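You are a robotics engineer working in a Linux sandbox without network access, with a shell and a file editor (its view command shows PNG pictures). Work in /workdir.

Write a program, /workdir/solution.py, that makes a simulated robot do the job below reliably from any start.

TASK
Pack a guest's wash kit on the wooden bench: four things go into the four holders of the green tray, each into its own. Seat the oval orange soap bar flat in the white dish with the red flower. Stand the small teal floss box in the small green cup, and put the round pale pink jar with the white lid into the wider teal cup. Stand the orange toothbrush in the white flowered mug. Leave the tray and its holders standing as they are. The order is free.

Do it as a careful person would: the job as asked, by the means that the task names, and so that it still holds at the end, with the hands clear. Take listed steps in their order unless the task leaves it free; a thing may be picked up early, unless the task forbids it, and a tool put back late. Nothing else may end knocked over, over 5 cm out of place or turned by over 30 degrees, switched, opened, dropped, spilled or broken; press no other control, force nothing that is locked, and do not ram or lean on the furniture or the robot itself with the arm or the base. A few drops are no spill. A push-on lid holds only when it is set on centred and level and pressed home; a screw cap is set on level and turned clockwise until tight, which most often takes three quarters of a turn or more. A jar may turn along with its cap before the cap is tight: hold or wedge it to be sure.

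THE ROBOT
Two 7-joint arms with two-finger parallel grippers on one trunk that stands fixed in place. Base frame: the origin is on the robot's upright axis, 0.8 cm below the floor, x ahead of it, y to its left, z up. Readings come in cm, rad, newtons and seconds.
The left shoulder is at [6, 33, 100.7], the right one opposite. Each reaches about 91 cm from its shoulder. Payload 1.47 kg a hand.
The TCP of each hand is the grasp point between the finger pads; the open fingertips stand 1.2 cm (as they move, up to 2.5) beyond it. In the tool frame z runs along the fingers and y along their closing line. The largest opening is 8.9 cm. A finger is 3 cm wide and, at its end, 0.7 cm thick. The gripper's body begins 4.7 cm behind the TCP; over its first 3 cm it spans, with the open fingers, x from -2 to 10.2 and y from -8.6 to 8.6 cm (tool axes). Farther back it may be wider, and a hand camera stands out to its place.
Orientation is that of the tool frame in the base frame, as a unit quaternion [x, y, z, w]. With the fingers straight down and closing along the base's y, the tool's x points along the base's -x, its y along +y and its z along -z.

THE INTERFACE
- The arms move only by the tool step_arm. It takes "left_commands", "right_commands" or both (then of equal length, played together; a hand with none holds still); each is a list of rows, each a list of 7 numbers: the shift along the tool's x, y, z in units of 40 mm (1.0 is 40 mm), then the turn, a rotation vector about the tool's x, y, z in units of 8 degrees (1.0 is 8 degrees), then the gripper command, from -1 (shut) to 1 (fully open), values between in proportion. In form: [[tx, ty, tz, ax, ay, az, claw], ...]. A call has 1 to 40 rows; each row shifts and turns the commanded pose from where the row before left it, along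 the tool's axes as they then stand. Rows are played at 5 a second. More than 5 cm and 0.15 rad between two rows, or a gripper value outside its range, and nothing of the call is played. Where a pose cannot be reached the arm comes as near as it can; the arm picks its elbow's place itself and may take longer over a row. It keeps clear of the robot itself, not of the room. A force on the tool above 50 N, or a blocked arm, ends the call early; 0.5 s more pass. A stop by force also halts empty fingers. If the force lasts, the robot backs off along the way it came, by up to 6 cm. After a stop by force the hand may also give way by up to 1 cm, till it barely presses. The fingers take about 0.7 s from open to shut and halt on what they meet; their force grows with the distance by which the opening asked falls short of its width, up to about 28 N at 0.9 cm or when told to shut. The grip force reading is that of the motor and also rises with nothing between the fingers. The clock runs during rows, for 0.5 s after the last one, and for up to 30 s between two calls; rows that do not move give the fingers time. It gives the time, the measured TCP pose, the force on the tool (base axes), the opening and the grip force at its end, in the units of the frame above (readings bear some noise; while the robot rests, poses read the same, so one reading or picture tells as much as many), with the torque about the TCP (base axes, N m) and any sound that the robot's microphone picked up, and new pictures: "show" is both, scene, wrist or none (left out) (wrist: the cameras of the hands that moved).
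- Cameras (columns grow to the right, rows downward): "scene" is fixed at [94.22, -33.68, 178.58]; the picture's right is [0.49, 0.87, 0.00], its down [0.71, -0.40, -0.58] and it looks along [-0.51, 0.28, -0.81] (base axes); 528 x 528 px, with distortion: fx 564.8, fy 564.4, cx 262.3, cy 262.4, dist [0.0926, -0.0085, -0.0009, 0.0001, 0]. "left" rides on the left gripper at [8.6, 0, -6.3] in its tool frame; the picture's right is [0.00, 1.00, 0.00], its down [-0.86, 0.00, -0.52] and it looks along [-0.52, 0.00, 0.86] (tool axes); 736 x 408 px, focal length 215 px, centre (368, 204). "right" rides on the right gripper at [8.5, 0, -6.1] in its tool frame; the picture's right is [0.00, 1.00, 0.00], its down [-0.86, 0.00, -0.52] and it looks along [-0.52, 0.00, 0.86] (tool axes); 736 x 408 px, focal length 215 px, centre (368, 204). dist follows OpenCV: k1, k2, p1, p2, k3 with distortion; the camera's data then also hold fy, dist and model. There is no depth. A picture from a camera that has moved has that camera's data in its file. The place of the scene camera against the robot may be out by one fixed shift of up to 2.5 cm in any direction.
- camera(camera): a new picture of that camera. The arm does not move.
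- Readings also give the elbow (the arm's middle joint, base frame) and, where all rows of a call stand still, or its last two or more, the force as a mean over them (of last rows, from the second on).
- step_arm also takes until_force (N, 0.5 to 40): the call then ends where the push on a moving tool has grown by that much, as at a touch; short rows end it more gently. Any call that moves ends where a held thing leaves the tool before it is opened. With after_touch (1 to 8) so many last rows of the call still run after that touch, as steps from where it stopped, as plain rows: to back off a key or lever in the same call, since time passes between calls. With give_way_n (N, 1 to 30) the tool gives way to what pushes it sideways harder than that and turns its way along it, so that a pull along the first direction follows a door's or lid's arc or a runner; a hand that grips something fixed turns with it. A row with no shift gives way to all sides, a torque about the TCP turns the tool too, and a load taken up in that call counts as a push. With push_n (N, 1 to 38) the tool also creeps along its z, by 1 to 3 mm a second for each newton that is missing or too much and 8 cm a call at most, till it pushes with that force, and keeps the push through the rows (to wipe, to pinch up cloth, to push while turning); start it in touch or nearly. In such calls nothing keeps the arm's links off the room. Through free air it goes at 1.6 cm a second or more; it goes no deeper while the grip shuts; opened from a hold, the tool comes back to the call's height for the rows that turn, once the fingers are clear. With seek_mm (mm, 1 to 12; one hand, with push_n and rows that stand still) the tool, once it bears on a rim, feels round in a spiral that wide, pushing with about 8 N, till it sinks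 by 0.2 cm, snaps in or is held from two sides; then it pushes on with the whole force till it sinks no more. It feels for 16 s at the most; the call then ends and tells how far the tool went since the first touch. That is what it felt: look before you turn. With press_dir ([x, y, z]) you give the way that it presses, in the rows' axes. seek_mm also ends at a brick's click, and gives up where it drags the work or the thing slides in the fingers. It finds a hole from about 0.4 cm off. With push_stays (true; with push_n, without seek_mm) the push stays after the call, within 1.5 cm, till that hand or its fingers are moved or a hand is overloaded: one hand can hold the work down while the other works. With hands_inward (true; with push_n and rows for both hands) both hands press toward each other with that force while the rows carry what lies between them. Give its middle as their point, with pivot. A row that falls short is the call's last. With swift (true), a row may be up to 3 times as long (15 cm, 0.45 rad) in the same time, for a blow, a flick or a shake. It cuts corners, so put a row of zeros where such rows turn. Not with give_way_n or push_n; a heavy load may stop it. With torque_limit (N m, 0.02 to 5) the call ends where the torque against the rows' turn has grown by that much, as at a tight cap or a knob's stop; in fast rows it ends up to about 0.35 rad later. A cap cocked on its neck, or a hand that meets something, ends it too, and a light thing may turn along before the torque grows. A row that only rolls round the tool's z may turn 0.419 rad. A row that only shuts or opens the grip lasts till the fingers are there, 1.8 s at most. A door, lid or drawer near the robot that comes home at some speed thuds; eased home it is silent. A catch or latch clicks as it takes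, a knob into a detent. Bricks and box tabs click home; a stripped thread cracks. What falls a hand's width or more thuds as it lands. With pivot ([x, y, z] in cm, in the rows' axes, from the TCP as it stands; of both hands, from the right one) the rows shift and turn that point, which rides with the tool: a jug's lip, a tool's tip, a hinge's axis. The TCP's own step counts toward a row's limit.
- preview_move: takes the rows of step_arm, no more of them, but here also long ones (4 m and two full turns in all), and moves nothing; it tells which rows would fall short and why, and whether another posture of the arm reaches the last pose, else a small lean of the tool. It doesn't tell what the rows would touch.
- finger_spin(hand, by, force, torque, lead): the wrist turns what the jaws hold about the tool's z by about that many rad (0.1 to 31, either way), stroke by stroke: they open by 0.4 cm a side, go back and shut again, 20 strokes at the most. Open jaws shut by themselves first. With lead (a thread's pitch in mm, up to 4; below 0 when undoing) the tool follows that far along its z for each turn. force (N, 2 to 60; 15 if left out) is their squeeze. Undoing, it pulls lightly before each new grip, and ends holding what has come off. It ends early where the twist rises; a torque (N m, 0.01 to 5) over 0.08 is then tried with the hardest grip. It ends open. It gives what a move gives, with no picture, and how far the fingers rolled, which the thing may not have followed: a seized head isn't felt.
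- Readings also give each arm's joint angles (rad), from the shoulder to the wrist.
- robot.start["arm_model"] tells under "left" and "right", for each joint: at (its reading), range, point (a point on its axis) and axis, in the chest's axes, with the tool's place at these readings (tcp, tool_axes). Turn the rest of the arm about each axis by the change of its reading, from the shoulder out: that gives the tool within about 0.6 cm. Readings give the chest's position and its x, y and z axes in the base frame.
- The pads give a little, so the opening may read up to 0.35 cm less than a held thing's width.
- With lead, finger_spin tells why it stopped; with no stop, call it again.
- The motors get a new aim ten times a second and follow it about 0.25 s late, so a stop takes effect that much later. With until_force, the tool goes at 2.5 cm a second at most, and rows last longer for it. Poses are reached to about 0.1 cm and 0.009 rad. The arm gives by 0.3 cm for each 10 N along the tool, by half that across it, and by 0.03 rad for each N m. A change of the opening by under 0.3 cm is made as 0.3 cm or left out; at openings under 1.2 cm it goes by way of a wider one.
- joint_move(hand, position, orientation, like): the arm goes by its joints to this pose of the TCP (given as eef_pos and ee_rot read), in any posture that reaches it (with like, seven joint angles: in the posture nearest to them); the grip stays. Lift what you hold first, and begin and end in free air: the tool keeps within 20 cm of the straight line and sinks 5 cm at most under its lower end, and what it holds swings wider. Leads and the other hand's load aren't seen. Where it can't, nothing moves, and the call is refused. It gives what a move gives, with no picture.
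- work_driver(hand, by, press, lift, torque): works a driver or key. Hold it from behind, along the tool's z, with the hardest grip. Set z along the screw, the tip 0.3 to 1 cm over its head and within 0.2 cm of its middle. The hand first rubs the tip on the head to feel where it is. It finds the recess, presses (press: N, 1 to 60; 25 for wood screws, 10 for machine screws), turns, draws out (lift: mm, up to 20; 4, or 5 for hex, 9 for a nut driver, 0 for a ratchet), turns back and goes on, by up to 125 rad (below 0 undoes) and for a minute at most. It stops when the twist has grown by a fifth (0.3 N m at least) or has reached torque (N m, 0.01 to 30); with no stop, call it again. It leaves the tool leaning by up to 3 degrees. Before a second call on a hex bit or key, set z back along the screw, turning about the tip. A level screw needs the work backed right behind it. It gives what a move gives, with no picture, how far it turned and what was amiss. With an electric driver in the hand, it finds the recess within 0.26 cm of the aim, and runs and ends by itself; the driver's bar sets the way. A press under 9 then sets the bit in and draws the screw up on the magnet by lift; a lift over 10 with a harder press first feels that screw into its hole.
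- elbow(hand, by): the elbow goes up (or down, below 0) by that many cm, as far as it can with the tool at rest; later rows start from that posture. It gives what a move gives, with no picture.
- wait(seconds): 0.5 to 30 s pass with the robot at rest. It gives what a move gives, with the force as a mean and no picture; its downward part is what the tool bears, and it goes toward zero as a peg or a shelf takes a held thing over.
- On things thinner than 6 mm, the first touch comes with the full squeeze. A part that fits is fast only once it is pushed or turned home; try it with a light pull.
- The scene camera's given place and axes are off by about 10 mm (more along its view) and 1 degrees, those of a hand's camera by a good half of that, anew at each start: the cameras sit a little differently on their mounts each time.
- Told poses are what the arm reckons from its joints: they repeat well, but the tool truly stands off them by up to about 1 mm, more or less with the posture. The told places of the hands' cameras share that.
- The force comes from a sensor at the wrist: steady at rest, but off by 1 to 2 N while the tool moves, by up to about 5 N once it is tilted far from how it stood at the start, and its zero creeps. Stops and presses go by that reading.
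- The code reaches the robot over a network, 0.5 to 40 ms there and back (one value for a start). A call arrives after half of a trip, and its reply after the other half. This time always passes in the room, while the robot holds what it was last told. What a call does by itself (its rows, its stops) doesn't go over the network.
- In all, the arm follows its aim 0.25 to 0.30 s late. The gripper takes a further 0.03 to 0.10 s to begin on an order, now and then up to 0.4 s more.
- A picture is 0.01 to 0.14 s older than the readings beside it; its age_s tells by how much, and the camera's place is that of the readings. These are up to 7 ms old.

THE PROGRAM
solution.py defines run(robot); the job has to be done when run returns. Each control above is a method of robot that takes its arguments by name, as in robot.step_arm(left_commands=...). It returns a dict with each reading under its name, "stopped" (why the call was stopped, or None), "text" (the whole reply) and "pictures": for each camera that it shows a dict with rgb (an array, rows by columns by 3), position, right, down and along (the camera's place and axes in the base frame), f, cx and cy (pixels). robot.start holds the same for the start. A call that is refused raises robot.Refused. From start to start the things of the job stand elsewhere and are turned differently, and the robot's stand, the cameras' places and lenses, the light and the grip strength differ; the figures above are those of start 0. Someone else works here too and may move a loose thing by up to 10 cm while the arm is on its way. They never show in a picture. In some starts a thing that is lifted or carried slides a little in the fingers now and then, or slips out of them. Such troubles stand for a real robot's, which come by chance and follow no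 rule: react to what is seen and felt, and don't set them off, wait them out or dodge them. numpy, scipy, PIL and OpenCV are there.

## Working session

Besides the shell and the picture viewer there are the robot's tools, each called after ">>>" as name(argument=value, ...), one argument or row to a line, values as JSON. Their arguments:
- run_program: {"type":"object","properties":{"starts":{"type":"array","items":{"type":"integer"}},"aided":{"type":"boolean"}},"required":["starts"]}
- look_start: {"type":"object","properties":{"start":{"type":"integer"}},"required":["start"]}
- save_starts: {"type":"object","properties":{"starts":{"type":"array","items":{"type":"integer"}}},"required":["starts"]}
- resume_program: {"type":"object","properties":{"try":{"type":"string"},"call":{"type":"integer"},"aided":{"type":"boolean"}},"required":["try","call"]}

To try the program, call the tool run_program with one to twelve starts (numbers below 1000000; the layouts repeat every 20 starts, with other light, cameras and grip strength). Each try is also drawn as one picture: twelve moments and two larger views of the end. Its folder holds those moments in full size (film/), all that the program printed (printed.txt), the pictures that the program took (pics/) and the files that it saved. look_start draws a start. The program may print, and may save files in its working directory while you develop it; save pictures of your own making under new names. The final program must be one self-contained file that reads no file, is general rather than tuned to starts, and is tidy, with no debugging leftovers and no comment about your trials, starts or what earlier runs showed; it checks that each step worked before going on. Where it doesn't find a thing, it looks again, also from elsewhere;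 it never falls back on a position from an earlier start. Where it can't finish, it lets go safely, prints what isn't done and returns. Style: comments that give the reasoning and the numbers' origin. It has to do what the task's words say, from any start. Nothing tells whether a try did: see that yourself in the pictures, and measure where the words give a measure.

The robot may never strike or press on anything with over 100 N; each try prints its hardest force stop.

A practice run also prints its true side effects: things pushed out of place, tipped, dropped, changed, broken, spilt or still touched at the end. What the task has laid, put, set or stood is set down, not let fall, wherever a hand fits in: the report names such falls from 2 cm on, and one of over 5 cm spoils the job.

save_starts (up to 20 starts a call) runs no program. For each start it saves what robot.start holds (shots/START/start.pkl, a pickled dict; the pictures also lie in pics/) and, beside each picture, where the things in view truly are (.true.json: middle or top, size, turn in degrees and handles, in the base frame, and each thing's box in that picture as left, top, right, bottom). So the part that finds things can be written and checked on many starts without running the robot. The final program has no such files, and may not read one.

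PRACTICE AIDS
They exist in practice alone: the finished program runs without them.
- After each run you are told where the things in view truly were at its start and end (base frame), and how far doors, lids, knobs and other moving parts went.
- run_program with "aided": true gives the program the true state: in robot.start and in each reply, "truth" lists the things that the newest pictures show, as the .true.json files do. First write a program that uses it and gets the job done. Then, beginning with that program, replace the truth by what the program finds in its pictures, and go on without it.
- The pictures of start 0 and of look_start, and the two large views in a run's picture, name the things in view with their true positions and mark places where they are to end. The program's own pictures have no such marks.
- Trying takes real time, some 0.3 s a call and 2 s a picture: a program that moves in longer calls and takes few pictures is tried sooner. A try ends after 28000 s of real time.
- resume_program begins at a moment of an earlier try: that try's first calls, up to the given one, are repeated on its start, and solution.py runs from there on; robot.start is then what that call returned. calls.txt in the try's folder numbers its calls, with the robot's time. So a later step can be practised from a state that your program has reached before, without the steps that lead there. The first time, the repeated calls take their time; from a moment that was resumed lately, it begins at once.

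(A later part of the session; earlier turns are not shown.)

```bash
cd /workdir && wc -l src/*.py && cat src/a_head.py src/d_arm.py
```

```text
  129 src/a_head.py
  118 src/b_shapes.py
  442 src/c_vision.py
  166 src/d_arm.py
  233 src/e_plan.py
  508 src/f_task.py
 1596 total
"""Pack a wash kit: soap, floss box, jar and toothbrush go into their holders.

Outline
  1. Both hand cameras survey the bench. The wood grain calibrates their mounts
     and gives the bench's height.
  2. The tray, the holders and the four things are measured by fitting their
     known outlines to several pictures at once.
  3. For each thing a grip is chosen that the arm reaches, and that keeps the
     hand clear, both where the thing lies and at its holder.
  4. The thing is looked at again before the grip, in the hand and in the
     holder. If it has moved, slid or fallen, the step is planned anew.

Lengths are in cm, angles in degrees unless they are joint angles or rotation
vectors, and poses are 4 x 4 matrices in the base frame.
"""
import itertools
from collections import namedtuple
from contextlib import contextmanager

import cv2
import numpy as np
from scipy import ndimage
from scipy.optimize import least_squares
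from scipy.spatial import cKDTree, distance_matrix
from scipy.spatial.transform import Rotation

UP = np.array([0.0, 0.0, 1.0])


class Setback(Exception):
    """A step did not work out; the caller looks again and plans anew."""


class DeadEnd(Setback):
    """Trying the same again at once would not help."""


@contextmanager
def reporting(subject):
    """Print a setback and go on after the block."""
    try:
        yield
    except Setback as trouble:
        print(f"{subject}: {trouble}.")


# ---------------------------------------------------------------- geometry

def pose(position=(0, 0, 0), axes=np.eye(3)):
    result = np.eye(4)
    result[:3, :3], result[:3, 3] = axes, position
    return result


def turn(axis, degrees):
    return pose(axes=Rotation.from_euler(axis, degrees, degrees=True).as_matrix())


def twist(six):
    """The pose made of a shift and a rotation vector."""
    return pose(six[:3], cv2.Rodrigues(np.array(six[3:], float))[0])


def inverse(frame):
    return pose(-frame[:3, :3].T @ frame[:3, 3], frame[:3, :3].T)


def apply(frame, points):
    return np.asarray(points, float) @ frame[:3, :3].T + frame[:3, 3]


def raised(frame, height):
    return pose(UP * height) @ frame


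def unit(vectors):
    return vectors / np.maximum(np.linalg.norm(vectors, axis=-1, keepdims=True), 1e-9)


def heading(vector):
    return np.degrees(np.arctan2(vector[1], vector[0]))


def angle_between(a, b):
    return np.degrees(np.arccos(np.clip(unit(a) @ unit(b), -1, 1)))


def wrapped(degrees):
    return (degrees + 180) % 360 - 180


def distance(a, b):
    return np.linalg.norm(a[:3, 3] - b[:3, 3])


def cheapest(options):
    """The option, a tuple that begins with its cost, that costs least."""
    return min(options, key=lambda option: option[0])


def best_of(options):
    """The option, a tuple that begins with its score, that scores most."""
    return max(options, key=lambda option: option[0])


def lying_along(position, along):
    """The pose with this x axis and a level y axis."""
    side = unit(np.cross(UP, along))
    return pose(position, np.column_stack([along, side, np.cross(along, side)]))


def pointing_down(yaw, tilt=0.0):
    """Tool axes with the camera's side toward yaw, the fingers leant that way by tilt."""
    return turn("z", yaw) @ turn("x", 180) @ turn("y", tilt)


def ring(a, b, z, power=2.0, count=48):
    """Points round a level ellipse; a power over 2 makes it squarer."""
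    t = np.linspace(0, 2 * np.pi, count, endpoint=False)
    radius = (np.abs(np.cos(t)) ** power + np.abs(np.sin(t)) ** power) ** (-1 / power)
    return np.column_stack([a * radius * np.cos(t), b * radius * np.sin(t), np.full(count, z)])


def lattice(*axes):
    return np.stack(np.meshgrid(*axes, indexing="ij"), -1).astype(float)


def corners(*spans):
    return lattice(*spans).reshape(-1, 3)


# ---------------------------------------------------------------- the arms

ROW_TIME = 0.2
ROW_TURN = 7.5          # degrees in a row; the robot refuses more than 8.6
STRETCH = (22, 64.5)    # shoulder to wrist: folded, and just short of straight (29.8 + 35.1)
PLAIN_POSTURE = [0, 0, 0, 1.6, 0, 1.5, 0]       # elbow up, and the joints that roll mid-range


def tool_at(station):
    """The tool's pose at a station: x, y, z, lean about x and y, yaw."""
    return twist([*station[:3], *np.radians(station[3:5]), 0]) @ pointing_down(station[5])


def spaced(stations, step, degrees):
    """Stations along a path, no farther apart than step and degrees."""
    legs = np.diff(stations, axis=0)
    lengths = np.maximum(np.linalg.norm(legs[:, :3], axis=1) / step,
                         (np.linalg.norm(legs[:, 3:5], axis=1) + np.abs(legs[:, 5])) / degrees)
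    run = np.append(0, np.cumsum(lengths + 1e-6))
    at = np.linspace(0, run[-1], int(run[-1]) + 2)
    return np.column_stack([np.interp(at, run, column) for column in np.transpose(stations)])


class Arm:
    """One arm with its hand and camera: what it can reach, and how it is moved."""

    def __init__(self, robot, side):
        self.robot, self.side, self.readings = robot, side, robot.start
        self.sign = 1 if side == "left" else -1
        self.shoulder = np.array([6, 33 * self.sign, 100.7])
        self.mount, self.cast = np.zeros(6), np.zeros(2)
        self.claw = 1.0
        self.load = None        # the shape in the fingers and its pose in the tool frame
        self.slipped = False

    @property
    def tool(self):
        axes = Rotation.from_quat(self.readings[self.side + "_ee_rot"]).as_matrix()
        return pose(self.readings[self.side + "_eef_pos"], axes)

    @property
    def opening(self):
        return self.readings[self.side + "_gripper_width"]

    @property
    def twisted(self):
        """Whether upper arm or forearm has rolled by over a quarter turn, as it may when the
        hand leans far. From there the arm would soon run into the limits of its joints."""
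        return np.abs(self.readings[self.side + "_joint angles"])[[2, 4]].max() > 1.6

    def station(self, tool):
        """The inverse of tool_at. The last joint is mid-range with the camera turned
        away from the shoulder, so yaw is counted from there and never crosses its stop."""
        lean = unit(np.cross(-UP, tool[:3, 2])) * angle_between(-UP, tool[:3, 2])
        yaw = heading(Rotation.from_rotvec(-lean, degrees=True).apply(tool[:3, 0]))
        outward = heading(tool[:3, 3] - self.shoulder)
        return np.array([*tool[:3, 3], *lean[:2], outward + wrapped(yaw - outward)])

    def wrist(self, tool):
        """The wrist joint: by the arm's model 24.7 cm behind the TCP and 7.6 off its axis."""
        along = tool[:3, 2]
        out = tool[:3, 3] - 24.7 * along - self.shoulder
        return self.shoulder + out - 7.6 * unit(out - along * (out @ along))

    def stretch(self, tool):
        return np.linalg.norm(self.wrist(tool) - self.shoulder)

    def strain(self, tool):
        """How awkward a pose is: about 1 near a limit of the arm, infinite beyond it."""
        stretch, station = self.stretch(tool), self.station(tool)
        lean = np.linalg.norm(station[3:5])
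        roll = abs(station[5] - heading(self.wrist(tool) - self.shoulder))
        if not STRETCH[0] < stretch < STRETCH[1] or roll > 160 or lean > 83:
            return np.inf
        return (2 * ramp(stretch, 60, STRETCH[1]) ** 2 + 2 * ramp(stretch, 32, STRETCH[0]) ** 2
                + (roll / 140) ** 2 + (lean / 70) ** 2 + ramp(tool[1, 3] * self.sign, 0, -20))

    def within_reach(self, tool):
        """The pose shifted level, toward or from the shoulder, till the arm reaches it."""
        for _ in range(80):
            stretch = self.stretch(tool)
            if STRETCH[0] < stretch < STRETCH[1]:
                break
            outward = unit((tool[:3, 3] - self.shoulder) * (1, 1, 0))
            tool = pose(outward * (0.5 if stretch <= STRETCH[0] else -0.5)) @ tool
        return tool

    def commands(self, stations):
        """The rows for step_arm, whose units are 4 cm and 8 degrees."""
        poses = [self.tool] + [tool_at(station) for station in stations]
        steps = [inverse(before) @ after for before, after in zip(poses, poses[1:])]
        rows = [[*step[:3, 3] / 4, *Rotation.from_matrix(step[:3, :3]).as_rotvec(degrees=True) / 8, self.claw]
                for step in steps]
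        return {self.side + "_commands": np.array(rows).tolist()}

    def can_pass(self, tools):
        """Ask the robot, which knows its joints and its own body, about a way through these poses."""
        stations = np.vstack([np.linspace(self.station(before), self.station(after), 6)[1:]
                              for before, after in zip([self.tool, *tools], tools)])
        try:
            reply = self.robot.preview_move(**self.commands(stations))
        except self.robot.Refused:
            return False
        return "would fall short: row" not in reply["text"]

    def order(self, control, **arguments):
        try:
            self.readings = control(**arguments)
        except self.robot.Refused as refusal:
            raise Setback(f"the robot refused a move ({refusal})") from None

    def play(self, stations, **options):
        """Run through stations, a row each. Gives whether a force ended the motion."""
        for first in range(0, len(stations), 40):
            self.order(self.robot.step_arm, **self.commands(stations[first:first + 40]), **options)
            stopped = self.readings["stopped"]
            # The thinnest hold, on the brush's neck, reads 0.8 cm.
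            if self.load and (self.opening < 0.3 or "left the tool" in (stopped or "")):
                self.slipped = True
                raise Setback("it slipped from the fingers")
            if stopped:
                return True
        return False

    def move(self, tools, speed=15):
        """Go through free air by way of these poses, at so many cm a second."""
        stations = spaced([self.station(tool) for tool in [self.tool, *tools]], speed * ROW_TIME, ROW_TURN)
        # Averaging over three rows eases the start and the stop; one more row lets the arm settle.
        stations = ndimage.uniform_filter1d(np.pad(stations, ((0, 2), (0, 0)), "edge"), 3, axis=0, mode="nearest")
        if self.play(stations):
            raise Setback("the arm met something on its way")
        if distance(self.tool, tools[-1]) > 1.5:
            raise Setback("the arm fell short of its goal")

    def unwind(self, tool):
        """Go by the joints to this pose, in the plain posture."""
        self.order(self.robot.joint_move, hand=self.side, position=tool[:3, 3].tolist(),
                   orientation=Rotation.from_matrix(tool[:3, :3]).as_quat().tolist(), like=PLAIN_POSTURE)

    def feel(self, tool, speed, force=2.0):
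        """Go straight toward a pose till something pushes back. Gives whether it did."""
        stations = spaced([self.station(self.tool), self.station(tool)], speed * ROW_TIME, ROW_TURN)
        return self.play(stations[1:], until_force=force)

    def set_opening(self, width):
        self.claw, self.load, self.slipped = min(2 * width / FULL_OPENING - 1, 1.0), None, False
        self.order(self.robot.step_arm, **{self.side + "_commands": [[0] * 6 + [float(self.claw)]]})

    def view(self):
        picture = self.robot.camera(camera=self.side)["pictures"][self.side]
        return View(picture, self.mount, self.cast, self.tool, self.opening)

    def vantage(self, target, height, yaw=0, tilt=15):
        """A pose that shows target to the camera from that height above it; yaw counts
        from straight out. Tilt and place give way as little as the arm's reach demands."""
        options = []
        for leaning in range(-5, 61, 5):
            axes = pointing_down(heading(target - self.shoulder) + yaw, leaning)
            # The middle of what the fingers leave free lies 22 degrees off the tool's axis.
            sight = (axes @ turn("y", -22))[:3, 2]
            wanted = pose(target + sight * height / sight[2]) @ axes @ pose(-CAMERA)
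            tool = self.within_reach(wanted)
            options.append((abs(leaning - tilt) / 10 + distance(tool, wanted) / 2 + self.strain(tool), tool))
        return cheapest(options)[1]
```

```bash
cd /workdir && cat src/f_task.py | head -420
```

```text
# ---------------------------------------------------------------- the job

FOUND = 0.62        # share of an outline that must be confirmed; look-alikes reach about half
SURE = 0.8          # with less, the thing is looked at from more sides
EASY = 8.0          # a plan in the open costs 2 to 6
ATTEMPTS = 8        # at one thing, in one round
ROUNDS = 3


class Packer:
    """What is known of the bench, and the steps of the job."""

    def __init__(self, robot):
        self.robot = robot
        self.arms = [Arm(robot, "left"), Arm(robot, "right")]
        self.sites = {}         # holder: its pose on the bench
        self.places = {}        # thing: where it was last known to be
        self.packed = set()
        self.failures = []      # tool poses at which a step did not work out
        self.views, self.sightings = [], []     # what the clutter is worked out from
        self.clutter = self.bare = np.zeros((0, 3))

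    @property
    def level(self):
        return self.sites[TRAY][2, 3]

    # ------------------------------------------------------------ getting about

    def fixed_points(self, but=None):
        """Points on the holders and in the four things, but for the one that is handled."""
        clouds = [apply(site, holder.wall()) for holder, site in self.sites.items()]
        for shape, place in self.places.items():
            if shape is not but:
                clouds.append(apply(place, shape.filling))
                if shape is BRUSH and self.holder_at(place[:3, 3]) is MUG:      # it may roll round the rim
                    clouds += [apply(self.sites[MUG], ring(r, r, z)) for r, z in ((4.5, 14), (7, 18), (5, 19), (2, 19))]
        return np.vstack(clouds)

    def obstacles(self, arm):
        return Obstacles(np.vstack([self.fixed_points(arm.load and arm.load[0]), self.clutter]), self.level)

    def untwist(self, arm):
        """Bring an empty arm back to its plain posture. The hand may swing by 20 cm and sink
        by 5 as it unwinds, so this is done well above the 19 cm of the standing brush."""
        if arm.twisted and not arm.load:
            aloft = pose((42, 30 * arm.sign, self.level + 34)) @ pointing_down(0, 30)
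            with reporting(f"The {arm.side} hand"):
                arm.move(self.obstacles(arm).route(arm, aloft), 20)
            if arm.twisted and arm.tool[2, 3] > self.level + 25:
                arm.unwind(aloft)

    def travel(self, arm, goal):
        self.untwist(arm)
        arm.move(self.obstacles(arm).route(arm, goal), 10 if arm.load else 20)

    def park(self, arm):
        """Put a hand well above the bench on its own side, out of the other's way, with the tray in view."""
        spot = self.sites[TRAY][:3, 3] + (-14, 38 * arm.sign, 24)
        rest = arm.within_reach(pose(spot) @ turn("x", -35 * arm.sign) @ pointing_down(0, 35))
        if distance(arm.tool, rest) > 4:
            self.travel(arm, rest)

    def partner(self, arm):
        return self.arms[arm is self.arms[0]]

    def arms_by_distance(self, point):
        return sorted(self.arms, key=lambda arm: np.linalg.norm(point - arm.shoulder))

    def look(self, arm, target, height, yaw=0, tilt=15):
        """A view of target from at least that height; higher if the hand lacks room there."""
        for more in range(0, 16, 2):
            tool = arm.vantage(target, height + more, yaw, tilt)
            if self.obstacles(arm).room(arm, tool) > 2.5:
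                break
        self.park(self.partner(arm))
        self.travel(arm, tool)
        return arm.view()

    # ------------------------------------------------------------ surveying

    def spot_tray(self):
        """The tray's rough place: from where the hands are, else looking farther ahead."""
        for tilt in (0, 20, 45):
            for arm in self.arms if tilt else ():       # at their first height the hands are known to be free
                height = self.robot.start[arm.side + "_eef_pos"][2]
                ahead = pose((40, 22 * arm.sign, height)) @ pointing_down(0, tilt)
                arm.move([arm.within_reach(raised(arm.tool, height - arm.tool[2, 3])), ahead])
            scene = View(self.robot.camera(camera="scene")["pictures"]["scene"])
            tray = find_tray([scene] + [arm.view() for arm in self.arms])
            if tray is not None:
                return tray
        raise Setback("the tray is nowhere to be seen")

    def survey(self, height):
        """Calibrate the hand cameras from that height, and find the bench's top and what is on it."""
        for arm in self.arms:
            arm.mount[:] = 0
        tray = self.sites[TRAY] = self.spot_tray()
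        self.views, levels, overviews = [], [], []
        for arm in self.arms:
            # The wood beside the tray is seen with the hand turned and tilted in several
            # ways, which tells the camera's shift and turn apart from the bench's height.
            beside = tray[:3, 3] + (2, 27 * arm.sign, 0)
            views = [self.look(arm, beside + (x, y * arm.sign, 0), height, yaw * arm.sign, tilt)
                     for x, y, yaw, tilt in ((0, 22, 0, 20), (0, 6, -70, 15), (8, 0, 0, 45), (3, 10, 0, 0),
                                             (0, -6, 70, 15), (-2, -24, 0, 20))]
            balance_colours(views)
            levels.append(calibrate(views, beside))
            self.views += views
            overviews.append(views[-1])
        if np.ptp(levels) > 0.7:
            raise Setback("the two cameras disagree on the bench's height")
        self.sites[TRAY] = raised(tray, np.mean(levels) - tray[2, 3])
        self.measure_holders(overviews, afresh=True)
        if not set(HOLDER_OF.values()) <= set(self.sites):
            raise Setback("not all holders can be made out")
        for shape in HOLDER_OF:
            score, place = self.search(shape, self.views, tray[:3, 3] + (8, 0, 0), (30, 70))
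            if score > FOUND / 2:
                self.note(shape, place)
        self.map_clutter()

    def fit_tray(self, views):
        rough = likely_places(TRAY_BLOT, views, self.sites[TRAY][:3, 3], self.level, (30, 30), 1, 1.0)[0][1]
        return fit(TRAY_SHAPE, rough, views, {}, ON_A_TOP, (20, 20, 12, 12, 8, 5, 5))

    def measure_holders(self, views, afresh=False):
        """Take over the sites that the views show clearly, unless they differ only by noise."""
        def offer(holder, place, clear):
            place = raised(place, self.level - place[2, 3])
            if clear and (afresh or distance(place, self.sites[holder]) > 0.35):
                self.sites[holder] = place

        tray = self.fit_tray(views)
        offer(TRAY, tray, agreement(TRAY_SHAPE, tray, views, {}) > 0.55)
        middle, walls = self.sites[TRAY][:3, 3], {TRAY: self.sites[TRAY]}
        rough = likely_places(DISH_SHAPE, views, middle, self.level + TRAY.floor, (12, 14), 1)[0][1]
        dish = fit(DISH_SHAPE, rough, views, walls, ON_A_TOP)
        offer(DISH, dish, agreement(DISH_SHAPE, dish, views, walls) > 0.5)
        for cup in CUPS:        # a rim scores 0.5 or more, anything else about 0.1
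            site, score = find_rim(cup, views, middle, 10)
            offer(cup, site, score > 0.28)

    def note(self, shape, place):
        self.places[shape] = place
        self.sightings.append(apply(place, shape.points))

    def map_clutter(self):
        self.clutter, self.bare = find_clutter(self.views, self.sites[TRAY], self.sightings)

    # ------------------------------------------------------------ finding the things

    def holder_at(self, point):
        for holder in (*CUPS, DISH, TRAY):
            if holder.surrounds(apply(inverse(self.sites[holder]), point)):
                return holder
        return BARE_SPOT

    def could_be_at(self, shape, place):
        """Whether the shape would be above the bench, and no holder's wall run through its core."""
        walls = np.vstack([apply(inverse(place) @ site, holder.wall()) for holder, site in self.sites.items()])
        core = np.maximum(shape.box[:, 1] - 0.4, 0.01)
        return (np.linalg.norm(walls / core, axis=1).min() > 1
                and apply(place, shape.points)[:, 2].min() > self.level - 0.7)

    def search(self, shape, views, middle, span):
        """The shape's best place near middle, and the share of its outline that confirms it."""
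        def rated(rough, freedoms, doubt):
            place = fit(shape, rough, views, self.sites, freedoms)
            score = agreement(shape, place, views, self.sites, 80 * len(shape.parts)) * self.could_be_at(shape, place)
            if self.holder_at(place[:3, 3]) is not BARE_SPOT:       # glints and mirrored green spoil a sixth of it
                score *= 1.2
            return score - doubt, score, place

        def rated_at_rest(axes, point):
            # Some ways of lying look much alike from above; the usual one has the benefit of doubt.
            rough = shape.resting(axes, *point[:2], self.level + self.holder_at(point).floor)
            return rated(rough, ON_A_TOP, 0.05 * (axes[2, 2] < 0.5))

        guesses = likely_places(shape, views, middle, self.level, span)
        found = [rated_at_rest(rough, rough[:3, 3]) for _, rough in guesses]
        _, score, place = best_of(found)
        if score < SURE:        # after a fall it may lie any way round, or be propped against something
            if shape is BRUSH:
                slanted = propped_brushes(views, middle, self.level)
                turns = [place @ turn("x", roll) for roll in (90, 180, 270)]
            else:
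                slanted = [place]
                turns = [turn("z", yaw) @ rest for yaw in range(0, 180, 30) for rest in shape.rests]
            found += [rated(rough, ANY_WAY, 0.15) for rough in slanted]
            found += [rated_at_rest(axes, place[:3, 3]) for axes in turns]
        return best_of(found)[1:]

    def inspect(self, shape, point):
        """Look closely round a point of the bench, from two sides or more. Gives the shape's place or None."""
        views, found = [], []
        for bearing in (90, 0, 60):
            point = np.array([*point[:2], self.level])
            arm = self.arms_by_distance(point)[0]
            aside = apply(turn("z", heading(point - arm.shoulder) + bearing * arm.sign), (8, 0, 0))
            views = views[-2:] + [self.look(arm, point + way * aside, 24) for way in (1, -1)]
            self.views = self.views[:12] + self.views[12:][-8:] + views[-2:]
            score, place = self.search(shape, views, point, (24, 30))
            found.append((score, place))
            plain = np.linalg.norm(place[:2, 3] - point[:2]) < 8 and np.abs(place[2, :3]).max() > 0.9999
            if score < FOUND * 0.7 or (plain and score > SURE):
                break
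            point = place[:3, 3]
        if np.mean([score for score, where in found if distance(where, place) < 1]) < FOUND:
            return None
        if shape is FLOSS and abs(place[2, 2]) < 0.7:       # its seam shows only from close by
            views = [self.look(arm, place[:3, 3], 12, yaw, 10) for yaw in (-40, 40)]
        elif shape is not JAR:
            return place
        return max(place, place @ turn("x", 180), key=lambda each: top_shows(shape, each, views))

    def locate(self, shape):
        """Find a thing: where it was last known to be, else anywhere along the bench."""
        spots = [self.places[shape][:3, 3]] if shape in self.places else []
        sweep = apply(self.sites[TRAY], corners((0, 18), (-50, -25, 0, 25, 50), [0]))
        spots += sorted(sweep, key=lambda spot: np.linalg.norm(spot - spots[0]) if spots else 0)
        for spot in spots:
            place = self.inspect(shape, spot)
            if place is not None:
                self.note(shape, place)
                return place
        raise DeadEnd("it is nowhere to be seen")

    def is_seated(self, shape):
        """Look into the shape's holder, if it can be there. The holders are measured again on the way."""
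        point = self.sites[HOLDER_OF[shape]][:3, 3]
        if shape in self.places and np.linalg.norm(self.places[shape][:2, 3] - point[:2]) > 10:
            return False
        arm = self.arms_by_distance(point)[0]
        aside = unit(np.cross(UP, point - arm.shoulder)) * arm.sign
        # A second look is taken from higher up and, to see past a glint, from farther apart.
        looks = ((36, (-14, 0, 14)), (40, (-20, 0, 20))) if shape is BRUSH else ((27, (-5, 5)), (32, (-9, 9)))
        for height, shifts in looks:
            views = [self.look(arm, point + shift * aside, height, 0, 22) for shift in shifts]
            self.measure_holders(views)
            score, place = find_seated(shape, views, self.sites)
            if score > FOUND:
                self.note(shape, place)
                return True
        return False

    # ------------------------------------------------------------ choosing a way

    def planner(self, shape):
        return Planner(shape, Obstacles(self.fixed_points(shape), self.level), Obstacles(self.clutter, self.level),
                       self.failures)

    def bare_spots(self, shape, arm, near):
        """Two roomy spots of the bench within the arm's easy reach, not far from a point."""
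        spots = self.bare[::5]
        room = cKDTree(np.vstack([self.fixed_points(shape), self.clutter])[:, :2]).query(spots[:, :2])[0]
        # Far enough from the bench's edge, nearly all of the 154 square cm within 7 cm is bare.
        inland = cKDTree(self.bare).query_ball_point(spots, 7, return_length=True) / 154
        reach = np.linalg.norm((spots - arm.shoulder)[:, :2], axis=1)
        cost = (np.linalg.norm(spots - near, axis=1) / 4 + 3 * (13 - room).clip(0) + 60 * (0.9 - inland).clip(0)
                + (np.abs(reach - 52) - 8).clip(0) + (-spots[:, 1] * arm.sign).clip(0))
        for _ in range(2):
            spot = spots[cost.argmin()]
            yield pose(spot)
            cost[np.linalg.norm(spots - spot, axis=1) < 8] = np.inf

    def plans(self, shape, place, detour):
        """Yield ways to move a thing, the easiest first: into its holder or, at the
        further cost of a detour, to a bare spot where it can be gripped anew."""
        planner, home = self.planner(shape), HOLDER_OF[shape]
        direct = best_few(planner.plans(self.arms, place, packing_grips(shape), home, self.sites[home]), 16)
        yield from (plan for plan in direct if plan.cost < EASY)
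        others = [plan for plan in direct if plan.cost >= EASY]
        fallen = shape is not BRUSH and max(each[2, 2] for each in likenesses(shape, place)) < 0.9
        grips = fetching_grips(shape) + (righting_grips(shape) if fallen else [])
        for arm in self.arms:
            for spot in self.bare_spots(shape, arm, place[:3, 3]):
                plans = planner.plans([arm], place, grips, BARE_SPOT, spot)
                others += [plan._replace(cost=plan.cost + detour) for plan in best_few(plans, 10)]
        yield from best_few(others, 30)

    # ------------------------------------------------------------ moving a thing

    def transfer(self, shape, place, detour):
        """Move a thing by the easiest plan that the arm can follow. Gives where to."""
        self.map_clutter()
        for plan in self.plans(shape, place, detour):
            self.park(self.partner(plan.arm))
            self.untwist(plan.arm)
            if plan.arm.can_pass(plan.pick.way + plan.ending.way):
                self.pick_up(plan.arm, shape, place, plan.grip, plan.pick)
                self.carry(plan.arm, plan.ending)
                self.set_down(plan.arm, plan.ending)
                return plan.ending.holder
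        raise DeadEnd("no grip reaches it")

    def confirm(self, arm, shape, place, tool, leeway):
        """Check from where the hand is that the thing is still in its place. Gives its small offset."""
        views = [arm.view()]
        seen = fit(shape, place, views, self.sites, SHIFTING)
        # In the hand's shadow, or with a glint, as little as a third of the outline may show.
        if agreement(shape, seen, views, self.sites) < 0.25 or distance(seen, place) > leeway:
            self.failures.append(tool)
            raise Setback("it is no longer where it was seen")
        return seen @ inverse(place)

    def pick_up(self, arm, shape, place, grip, pick):
        """Look from above, feel the way down, look once more, grip and lift."""
        arm.set_opening(pick.opening)
        self.travel(arm, pick.way[0])
        offset = self.confirm(arm, shape, place, pick.way[1], 0.7)
        hover, tool, _ = (offset @ each for each in pick.way)
        arm.move([hover])
        if arm.feel(tool @ pose(-UP), 2.5, 3.0) or arm.feel(tool, 1.0):
            blocked = distance(arm.tool, tool) > 0.4
            arm.move([arm.tool @ pose(-UP * 0.1)])
            if blocked:
                self.failures.append(tool)
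                raise Setback("the fingers met something on their way down")
        self.confirm(arm, shape, offset @ place, tool, 1.0)

        arm.set_opening(0)
        # The pads give by up to 0.35 cm. The fingers must have closed by most of their spare.
        if not grip.width - 0.5 < arm.opening < pick.opening - SPARE + 0.45:
            self.failures.append(tool)
            raise Setback("the fingers did not close on it as planned")
        arm.load = shape, inverse(arm.tool) @ offset @ pick.source
        arm.move([raised(arm.tool, LIFT)], 6)

    def carry(self, arm, ending):
        """Stay low up to the tray's side and come in from there, so that the load
        never hangs over another holder, nor high up by the bench's edge."""
        entry, tray, obstacles = ending.way[0], self.sites[TRAY], self.obstacles(arm)
        here, there = apply(inverse(tray), [arm.tool[:3, 3], entry[:3, 3]])
        gates = []
        if ending.holder is not BARE_SPOT and not TRAY.surrounds(here):
            # From behind the tray, the way leads round its corner.
            behind = abs(here[1]) < TRAY.half_axes[1]
            side = np.sign(there[1] if behind else here[1]) * (TRAY.half_axes[1] + 8)
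            spots = [apply(tray, (x, side, 0)) for x in ((here[0], there[0]) if behind else (there[0],))]
            gates = [pose(spot, entry[:3, :3]) for spot in spots]
            if ending.holder is MUG:        # the brush travels lying, and is stood up only there
                now, then = (heading((tool @ arm.load[1])[:3, 0]) for tool in (arm.tool, entry))
                gates[:-1] = [pose(spot, (turn("z", then - now) @ arm.tool)[:3, :3]) for spot in spots]
        for gate in gates:
            gate = arm.within_reach(raised(gate, LIFT - obstacles.altitude(arm, gate)))
            if obstacles.room(arm, gate) > 1.2 and arm.strain(gate) < np.inf:
                self.travel(arm, gate)
        self.travel(arm, entry)

    def load_has_slid(self, arm, views):
        """Measure how the load sits. Between flat pads it can only slide and turn in their plane."""
        shape, held = arm.load
        model, believed, axes = STEM if shape is BRUSH else shape, arm.tool @ held, arm.tool[:3, [0, 2, 1]]
        fitted = fit(model, believed, views, {}, np.vstack([axes * (1, 1, 0), axes * (0, 0, 1)]))
        if not fits_better(model, fitted, believed, views):
            return False
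        arm.load = shape, inverse(arm.tool) @ fitted
        return True

    def ending_as_held(self, arm, holder, site):
        """The way to set the load down as it now sits in the fingers, with the least turn of the hand."""
        shape, held = arm.load
        endings = self.planner(shape).endings(arm, Grip(0, inverse(held), arm.opening), holder, site)
        turned = (each._replace(cost=each.cost + 3 * np.abs(each.way[0] - arm.tool)[:3, :3].max()) for each in endings)
        return next((ending for ending in best_few(turned, 6) if arm.can_pass(ending.way)), None)

    def lower(self, arm, ending):
        """Lower the load till it is borne, and let go. Gives False, back above, if that is not where it should be."""
        entry, low = ending.way
        down = unit(low[:3, 3] - entry[:3, 3])
        self.travel(arm, entry)
        touched = arm.feel(pose(-1.2 * down) @ low, 2.5, 3.0) or arm.feel(pose(0.9 * down) @ low, 0.7, 1.5)
        if not touched or distance(arm.tool, low) > 1.4:
            self.failures.append(low)
            arm.move([entry], 6)
            return False
        self.let_go(arm, ending.holder)
        return True

    def came_along(self, cup, view, shift):
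        """Whether the cup's rim shows more clearly shifted with the hand than at its site."""
        stayed, lifted = (find_rim(cup, [view], self.sites[cup][:3, 3] + way, 0.6)[1] for way in (0, shift))
        return lifted > stayed + 0.1

    def let_go(self, arm, holder):
        """Open the fingers and draw them back, but first see that they are free."""
        shape, held = arm.load
        # In the green cup the fingers have 0.6 cm to spare; opened farther, they wedge and lift it.
        opening = arm.opening + {GREEN_CUP: 0.33, DISH: 0.6}.get(holder, SPARE)
        for _ in range(3):
            low, self.places[shape] = arm.tool, arm.tool @ held
            arm.set_opening(opening)
            arm.move([low @ pose(-UP * 1.2)], 3)
            if holder is not GREEN_CUP or not self.came_along(holder, arm.view(), (arm.tool - low)[:3, 3]):
                break
            # Shutting frees the fingers, and higher up the cup is wider.
            arm.feel(low, 1.0)
            arm.set_opening(0)
            arm.move([raised(low, 0.4)], 3)
        else:
            arm.set_opening(opening)
        clear = backed_off(arm.tool, self.level + max(holder.rim + 2, HOVER))
        arm.move([arm.within_reach(clear @ pose(-UP * 3 * (holder is MUG)))], 6)

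    def set_down(self, arm, ending):
        """Check the tray and how the load sits, then lower it. If it lands wrongly, aim anew once."""
        for again in (False, True):
            views = [arm.view(), self.partner(arm).view()]
            tray, believed = self.fit_tray(views[1:]), raised(self.sites[TRAY], TRAY.rim / 2)
            if distance(tray, believed) > 1.5 and fits_better(TRAY_SHAPE, tray, believed, views[1:]):
                raise Setback("the tray has been moved")
            if self.load_has_slid(arm, views) or again:
                ending = self.ending_as_held(arm, ending.holder, ending.site)
            if ending is None:
                raise Setback("it has turned too far in the fingers")
            if self.lower(arm, ending):
                return
```

```bash
cd /workdir && sed -n 420,520p src/f_task.py; cat src/e_plan.py
```

```text
                return
        raise Setback("it did not come to rest where it should")

    def put_back(self, arm):
        """Set the load down on the bench: as it belongs if that can be done, else as it hangs."""
        shape, held = arm.load
        spots = list(self.bare_spots(shape, arm, arm.tool[:3, 3]))
        for spot in spots:
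            ending = self.ending_as_held(arm, BARE_SPOT, spot)
            if ending and self.lower(arm, ending):
                return
        height = arm.tool[2, 3] + LIFT - self.obstacles(arm).altitude(arm, arm.tool)
        self.travel(arm, arm.within_reach(pose([*spots[0][:2, 3], height], arm.tool[:3, :3])))
        arm.feel(raised(arm.tool, -2 * LIFT), 1.5)
        self.places[shape] = arm.tool @ held
        arm.set_opening(arm.opening + SPARE)

    def free_hand(self, arm):
        """Get a hand empty and clear of what is round it."""
        if arm.slipped:     # the search for the thing starts under the hand
            shape, held = arm.load
            self.places[shape] = shape.resting(np.eye(4), *(arm.tool @ held)[:2, 3], self.level)
        elif arm.load:
            self.put_back(arm)
            self.measure_holders([self.look(arm, self.sites[TRAY][:3, 3] + (0, y, 0), 32) for y in (-6, 6)])
        if arm.claw == -1:
            arm.set_opening(arm.opening + 1)
        if self.obstacles(arm).room(arm, arm.tool) < 1.5:
            height = HOVER if self.holder_at(arm.tool[:3, 3]) is BARE_SPOT else MUG.rim + 2
            arm.move([arm.within_reach(backed_off(arm.tool, self.level + height))], 6)

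    def recover(self):
        """Free both hands after a setback. That may meet with setbacks of its own."""
        for arm in self.arms:
            for _ in range(3):
                with reporting(f"The {arm.side} hand"):
                    self.free_hand(arm)
                    break

    def pack(self, shape):
        """See to it that a thing is in its holder. Gives whether anything had to be handled."""
        self.packed.discard(shape)
        handled, detour = False, 3
        for attempt in range(ATTEMPTS + 1):
            try:
                if self.is_seated(shape):
                    self.packed.add(shape)
                if shape in self.packed or attempt == ATTEMPTS:
                    break
                holder = self.transfer(shape, self.locate(shape), detour)
                # One detour is not followed by another while there is any direct way.
                handled, detour = True, 100 if holder is BARE_SPOT else 3
            except Setback as trouble:
                print(f"The {shape.name}: {trouble}.")
                if isinstance(trouble, DeadEnd):
                    break
                handled, detour = True, 3
                self.recover()
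        return handled

    def pack_all(self):
        """Survey the bench, from another height if need be, pack the things and clear the hands."""
        for height in (30, 26, 34):
            with reporting("The survey"):
                self.survey(height)
                break
        else:
            return
        # Handling one thing may upset another, so the job ends with a round that only looks.
        for _ in range(ROUNDS):
            if not any([self.pack(shape) for shape in HOLDER_OF]):
                break
        for arm in self.arms:
            with reporting(f"The {arm.side} hand"):
                self.park(arm)


def run(robot):
    packer = Packer(robot)
    try:
        packer.pack_all()
    except (ValueError, IndexError, cv2.error) as error:        # a fit had nothing to work on
        print(f"The pictures show too little to go on ({error}).")
        packer.recover()
    for shape, holder in HOLDER_OF.items():
        if shape in packer.packed:
            print(f"Done: the {shape.name} is in the {holder.name}.")
        else:
            print(f"NOT done: the {shape.name} was not seen seated in the {holder.name}.")


# ---------------------------------------------------------------- planning

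class Obstacles:
    """Points to keep clear of, and the bench's top under them."""

    def __init__(self, points, level):
        self.points, self.level = points, level

    def box_gaps(self, frame, boxes):
        """The room round each box and its mirror image in y; below 0 where it is run into."""
        local = apply(inverse(frame), self.points)
        local[:, 1] = np.abs(local[:, 1])
        local = local[((local > boxes.min((0, 2)) - 3) & (local < boxes.max((0, 2)) + 3)).all(1)]
        beyond = np.abs(local[:, None] - boxes.mean(2)) - np.ptp(boxes, axis=2) / 2
        return (np.linalg.norm(beyond.clip(0), axis=2) + np.minimum(beyond.max(2), 0)).min(0, initial=3)

    def heights(self, frame, boxes):
        """How far above the bench each box and its mirror image end."""
        up = np.array([frame[2, 0], -abs(frame[2, 1]), frame[2, 2]])
        return frame[2, 3] + (boxes * up[:, None]).min(2).sum(1) - self.level

    def gaps(self, arm, tool, opening):
        """The room round each part of the hand, and round the wrist joint (6.5 cm in radius)."""
        boxes, wrist = hand_boxes(opening), arm.wrist(tool)
        at_wrist = np.linalg.norm(self.points - wrist, axis=1).min(initial=wrist[2] - self.level) - 6.5
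        return np.append(np.minimum(self.box_gaps(tool, boxes), self.heights(tool, boxes)), at_wrist)

    def altitude(self, arm, tool):
        """The height over the bench of the lowest point of the hand and its load."""
        lowest = self.heights(tool, hand_boxes(arm.opening)).min()
        if arm.load:
            lowest = min(lowest, apply(tool @ arm.load[1], arm.load[0].points)[:, 2].min() - self.level)
        return lowest

    def room(self, arm, tool):
        gaps = self.gaps(arm, tool, arm.opening)
        if arm.load:
            gaps = np.append(gaps, self.box_gaps(tool @ arm.load[1], arm.load[0].box[None]))
        return gaps.min()

    def route(self, arm, goal):
        """Poses that lead up, across and down to goal, as low as leaves 2 cm of room.

        Round an end that has less, the room must grow by 1 cm for each 2 cm away from it.
        """
        ends = [(tool, self.room(arm, tool)) for tool in (arm.tool, goal)]
        path = [tool_at(station) for station in spaced([arm.station(arm.tool), arm.station(goal)], 2, 10)]

        def lack(tool):
            wanted = min(2, *(room + distance(tool, end) / 2 for end, room in ends))
            return max(wanted - 0.1 - self.room(arm, tool), 0)

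        options = []
        for rise in range(0, 22, 2):
            altitude = max(self.altitude(arm, end) for end, _ in ends) + rise
            tools = [arm.within_reach(raised(tool, altitude - self.altitude(arm, tool))) for tool in path]
            # Whatever the height, the ways up and down are the same.
            options.append((sum(lack(tool) for tool in tools[1:-1]), tools))
            if options[-1][0] == 0:
                break
        return cheapest(options)[1] + [goal]


# tool is the tool's pose in the thing's frame; width is the thing's between the pads.
Grip = namedtuple("Grip", "cost tool width")
# source is the thing's pose once the fingers have squared it up; way is hover, grip and lift.
Pick = namedtuple("Pick", "cost source opening way")
# way is the tool's pose above the holder's rim and at letting go.
Ending = namedtuple("Ending", "cost holder site way")
Plan = namedtuple("Plan", "cost arm grip pick ending")

SPARE = 1.6         # the fingers come down this much wider than the thing
LIFT = 2.5          # a load is carried no higher than need be, so that a fall does no harm
HOVER = 7.0         # fingertips at this height pass over any of the four things


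def grip_at(cost, end, yaw, tilt, width):
    """The grip that has the middle of the fingers' ends at this point of the thing."""
    return Grip(cost, pose(end) @ pointing_down(yaw, tilt) @ pose(-UP * fingertip_reach(width)), width)


def dip(tilt):
    """How far the lower corner of a leaning finger lies below the middle of its end."""
    return 1.5 * abs(np.sin(np.radians(tilt)))


def packing_grips(shape):
    """Grips that leave the fingers room in the shape's holder."""
    tilts = (0, 8, -8, 15, -15, 22, -22, 30, -30, 38, 45, 52)
    if shape is JAR:
        # The fingers don't fit between jar and cup. Held by the lid alone, it gets 2.8 cm deep into it.
        return [grip_at(abs(t) / 8, (0, 0, 0.75), 0, t, 5.2) for t in tilts if abs(t) <= 30]
    if shape is FLOSS:
        # Across its thickness and near its top, the fingers just fit into the tapered cup with it.
        return [grip_at(cost + abs(t) / 6, (0, 0, z), 0, t, 1.8)
                for t in tilts if abs(t) <= 15 for cost, z in ((0, 1.0), (3, 1.4))]
    if shape is SOAP:
        # The pads reach well past its widest line. End to end it is held less surely.
        return [grip_at(cost + abs(t) / 30, (0, 0, max(-1.0, dip(t) - 1.2)), yaw, t, width)
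                for t in tilts for cost, yaw, width in ((0, 0, 3.9), (1.5, 90, 6.4))]
    # The brush is held by its neck (x 2.5 to 6.4), which stays above the mug's rim. A hand that
    # leans over the head has less far to turn, but must keep off the bristles, 1.4 cm up.
    grips = []
    for t, way in itertools.product(tilts, (1, -1)):
        x = 5.95 - 1.4 * np.tan(np.radians(max(t * way, 0))) - 1.5 * np.cos(np.radians(t))
        grips.append(grip_at((t / 35) ** 2, (x, 0, dip(t) - 0.45), 90 + 90 * way, t, 0.8))
    return grips


def fetching_grips(shape):
    """Grips that only serve to bring a thing out of an awkward place."""
    tilts = (-25, 0, 15, 30, 45, 60)
    if shape is BRUSH:
        return [grip_at(abs(x) / 8, (x, 0, dip(t) - 0.45), yaw, t, width) for t in tilts for yaw in (0, 180)
                for x, width in ((-8, 1.05), (-4.5, 1.15), (-1, 1.1), (3, 0.9))]
    if shape is JAR:
        return [grip_at(0, (0, 0, z), 0, t, 5.2) for t in tilts for z in (0.9, -0.3)]
    return [grip_at(yaw / 90, (0, 0, max(-0.6, dip(t) - 1.3) if shape is SOAP else 0.7), yaw, t, 2 * half)
            for t in tilts for yaw, half in ((0, shape.box[1, 1]), (90, shape.box[0, 1]))]


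def righting_grips(shape):
    """Grips from all round, for a thing that has tumbled. The hand can lean by 30 degrees
    one way and 60 the other, so one that stands on its head takes two moves."""
    grips = []
    for yaw, tilt in itertools.product((0,) if shape is JAR else (0, 90), (-120, -90, -60, -30, 60, 90, 120, 150, 200)):
        sine, cosine = np.sin(np.radians(tilt)), np.cos(np.radians(tilt))
        under = turn("z", yaw)[:3, 0] * np.sign(sine)
        depth, width = np.abs(turn("z", yaw)[:2, :2]) @ shape.box[:2, 1]
        # The fingers' corners stay 0.15 cm short of the side on which it lies.
        grips.append(grip_at(0, under * min(depth - 0.15 - 1.5 * abs(cosine), 0.8 * abs(sine)), yaw, tilt, 2 * width))
    return grips


def likenesses(shape, place):
    """The poses in which the shape looks the same."""
    if shape is BRUSH:      # its stem is round, so any side of it may count as the top
        return [lying_along(place[:3, 3], place[:3, 0])]
    if shape is JAR:
        return [place @ turn("z", yaw) for yaw in range(0, 360, 15)]
    return [place] + [place @ turn(axis, 180) for axis in ("xyz" if shape is SOAP else "z")]


def seats(shape, holder):
    """Yield a cost and the thing's poses in the holder's frame: above the rim, and set down."""
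    entry = max(holder.rim, 0 if holder is BARE_SPOT else TRAY.rim) + 2
    for yaw in range(-180, 180, 15):
        axes = turn("z", yaw)
        if holder is MUG:
            # The brush goes in head up, leaning by 18 degrees, which leaves 1 cm between it and the
            # mug at the floor and at the rim. So it has little way to tip when it is let go.
            leaning = turn("y", -72) @ pose((9.45, 0, 0))
            yield 0, axes @ pose((0, 0, entry)) @ leaning, axes @ pose((-1.5, 0, holder.floor + 0.1)) @ leaning
            continue
        # The dish's flat is long enough for the soap only about lengthwise.
        # From the bench, the brush is easiest to stand up with its head away from the robot.
        cost = abs(wrapped(2 * yaw)) / 20 if holder is DISH else abs(yaw) / 60 * (shape is BRUSH)
        if holder is not DISH or cost < 2:
            yield cost, shape.resting(axes, 0, 0, entry), shape.resting(axes, 0, 0, holder.floor)
        # What can't be righted in one move is laid down with its top obliquely
        # toward the robot. From there one more move will do, wherever it lies.
        for rest in (axes @ each for each in shape.rests if holder is BARE_SPOT and abs(each[2, 2]) < 0.5):
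            for lying in (rest, rest @ turn("z", 180)) if -0.9 < rest[0, 2] < -0.4 else ():
                yield 15, shape.resting(lying, 0, 0, entry), shape.resting(lying, 0, 0, 0)


def backed_off(tool, level):
    """The pose drawn back along the fingers till their tips are about at level."""
    return tool @ pose(-UP * max((level - tool[2, 3]) / max(-tool[2, 2], 0.4) + 2.5, 3))


def best_few(options, count):
    return sorted((option for option in options if option.cost < np.inf), key=lambda option: option.cost)[:count]


class Planner:
    """Chooses how a shape is taken and set down.

    Nothing may be run into among the fixed obstacles; the clutter's bulk is only an upper bound.
    Tool poses near those that have failed before cost more.
    """

    def __init__(self, shape, fixed, clutter, failures):
        self.shape, self.fixed, self.clutter, self.failures = shape, fixed, clutter, failures

    def effort(self, arm, opening, tool, way):
        """The arm's strain along the way, plus a cost for each part of the hand with under 1.5 cm of room."""
        cost = max(arm.strain(each) for each in way)
        if cost == np.inf:
            return cost
        gaps = self.fixed.gaps(arm, tool, opening)
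        if gaps.min() < -0.15:
            return np.inf
        cost += 3 * (ramp(gaps, 1.5, 0) ** 2).sum()
        cost += 4 * (ramp(self.clutter.gaps(arm, tool, opening), 1.5, -1) ** 2).sum()
        return cost + 3 * sum(distance(tool, failed) < 1.5 and np.abs(tool - failed)[:3, :3].max() < 0.3
                              for failed in self.failures)

    def picks(self, arm, grip, place, skews):
        """skews are the angles by which the closing fingers may have to square the thing up.
        They do that to what is narrow; what is wide may stay askew, so there it is a last resort."""
        for square, skew in itertools.product(likenesses(self.shape, place), skews):
            cost = abs(skew) / (12 if grip.width < 2 else 2)
            pivot = pose(apply(square @ grip.tool, UP * (fingertip_reach(grip.width) - 0.5)))
            source = pivot @ turn("z", skew) @ inverse(pivot) @ square
            # A 3 cm wide finger set at an angle to the thing needs more room.
            opening = grip.width + SPARE + 3 * np.tan(np.radians(abs(skew)))
            tool = source @ grip.tool
            way = [backed_off(tool, self.fixed.level + HOVER), tool, raised(tool, LIFT)]
            # Nothing else, such as the dish's rim, may get between the closing fingers.
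            between = np.array([[(-1.5, 1.5), (-opening / 2, opening / 2), (-2, fingertip_reach(grip.width))]])
            if opening <= FULL_OPENING and self.fixed.box_gaps(tool, between)[0] > -0.15:
                yield Pick(cost + self.effort(arm, opening, tool, way), source, opening, way)

    def endings(self, arm, grip, holder, site):
        """Yield the ways to set the shape, in this grip, into a holder that stands at site."""
        for cost, entry, home in seats(self.shape, holder):
            tool = site @ home @ grip.tool
            if holder is TEAL_CUP:      # the way down ends with the fingertips on its rim
                tips = apply(tool, corners((-1.5, 1.5), [0], [fingertip_reach(grip.width)]))
                tool = raised(tool, site[2, 3] + holder.rim - tips[:, 2].min())
            way = [site @ entry @ grip.tool, tool]
            yield Ending(cost + self.effort(arm, grip.width + 0.5, tool, way), holder, site, way)

    def plans(self, arms, place, grips, holder, site):
        skews = (0, 17, -17, 32, -32) if holder is BARE_SPOT else (0,)
        for arm, grip in itertools.product(arms, grips):
            picks = best_few(self.picks(arm, grip, place, skews), 2)
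            endings = best_few(self.endings(arm, grip, holder, site), 2) if picks else []
            for pick, ending in itertools.product(picks, endings):
                yield Plan(grip.cost + pick.cost + ending.cost, arm, grip, pick, ending)
```

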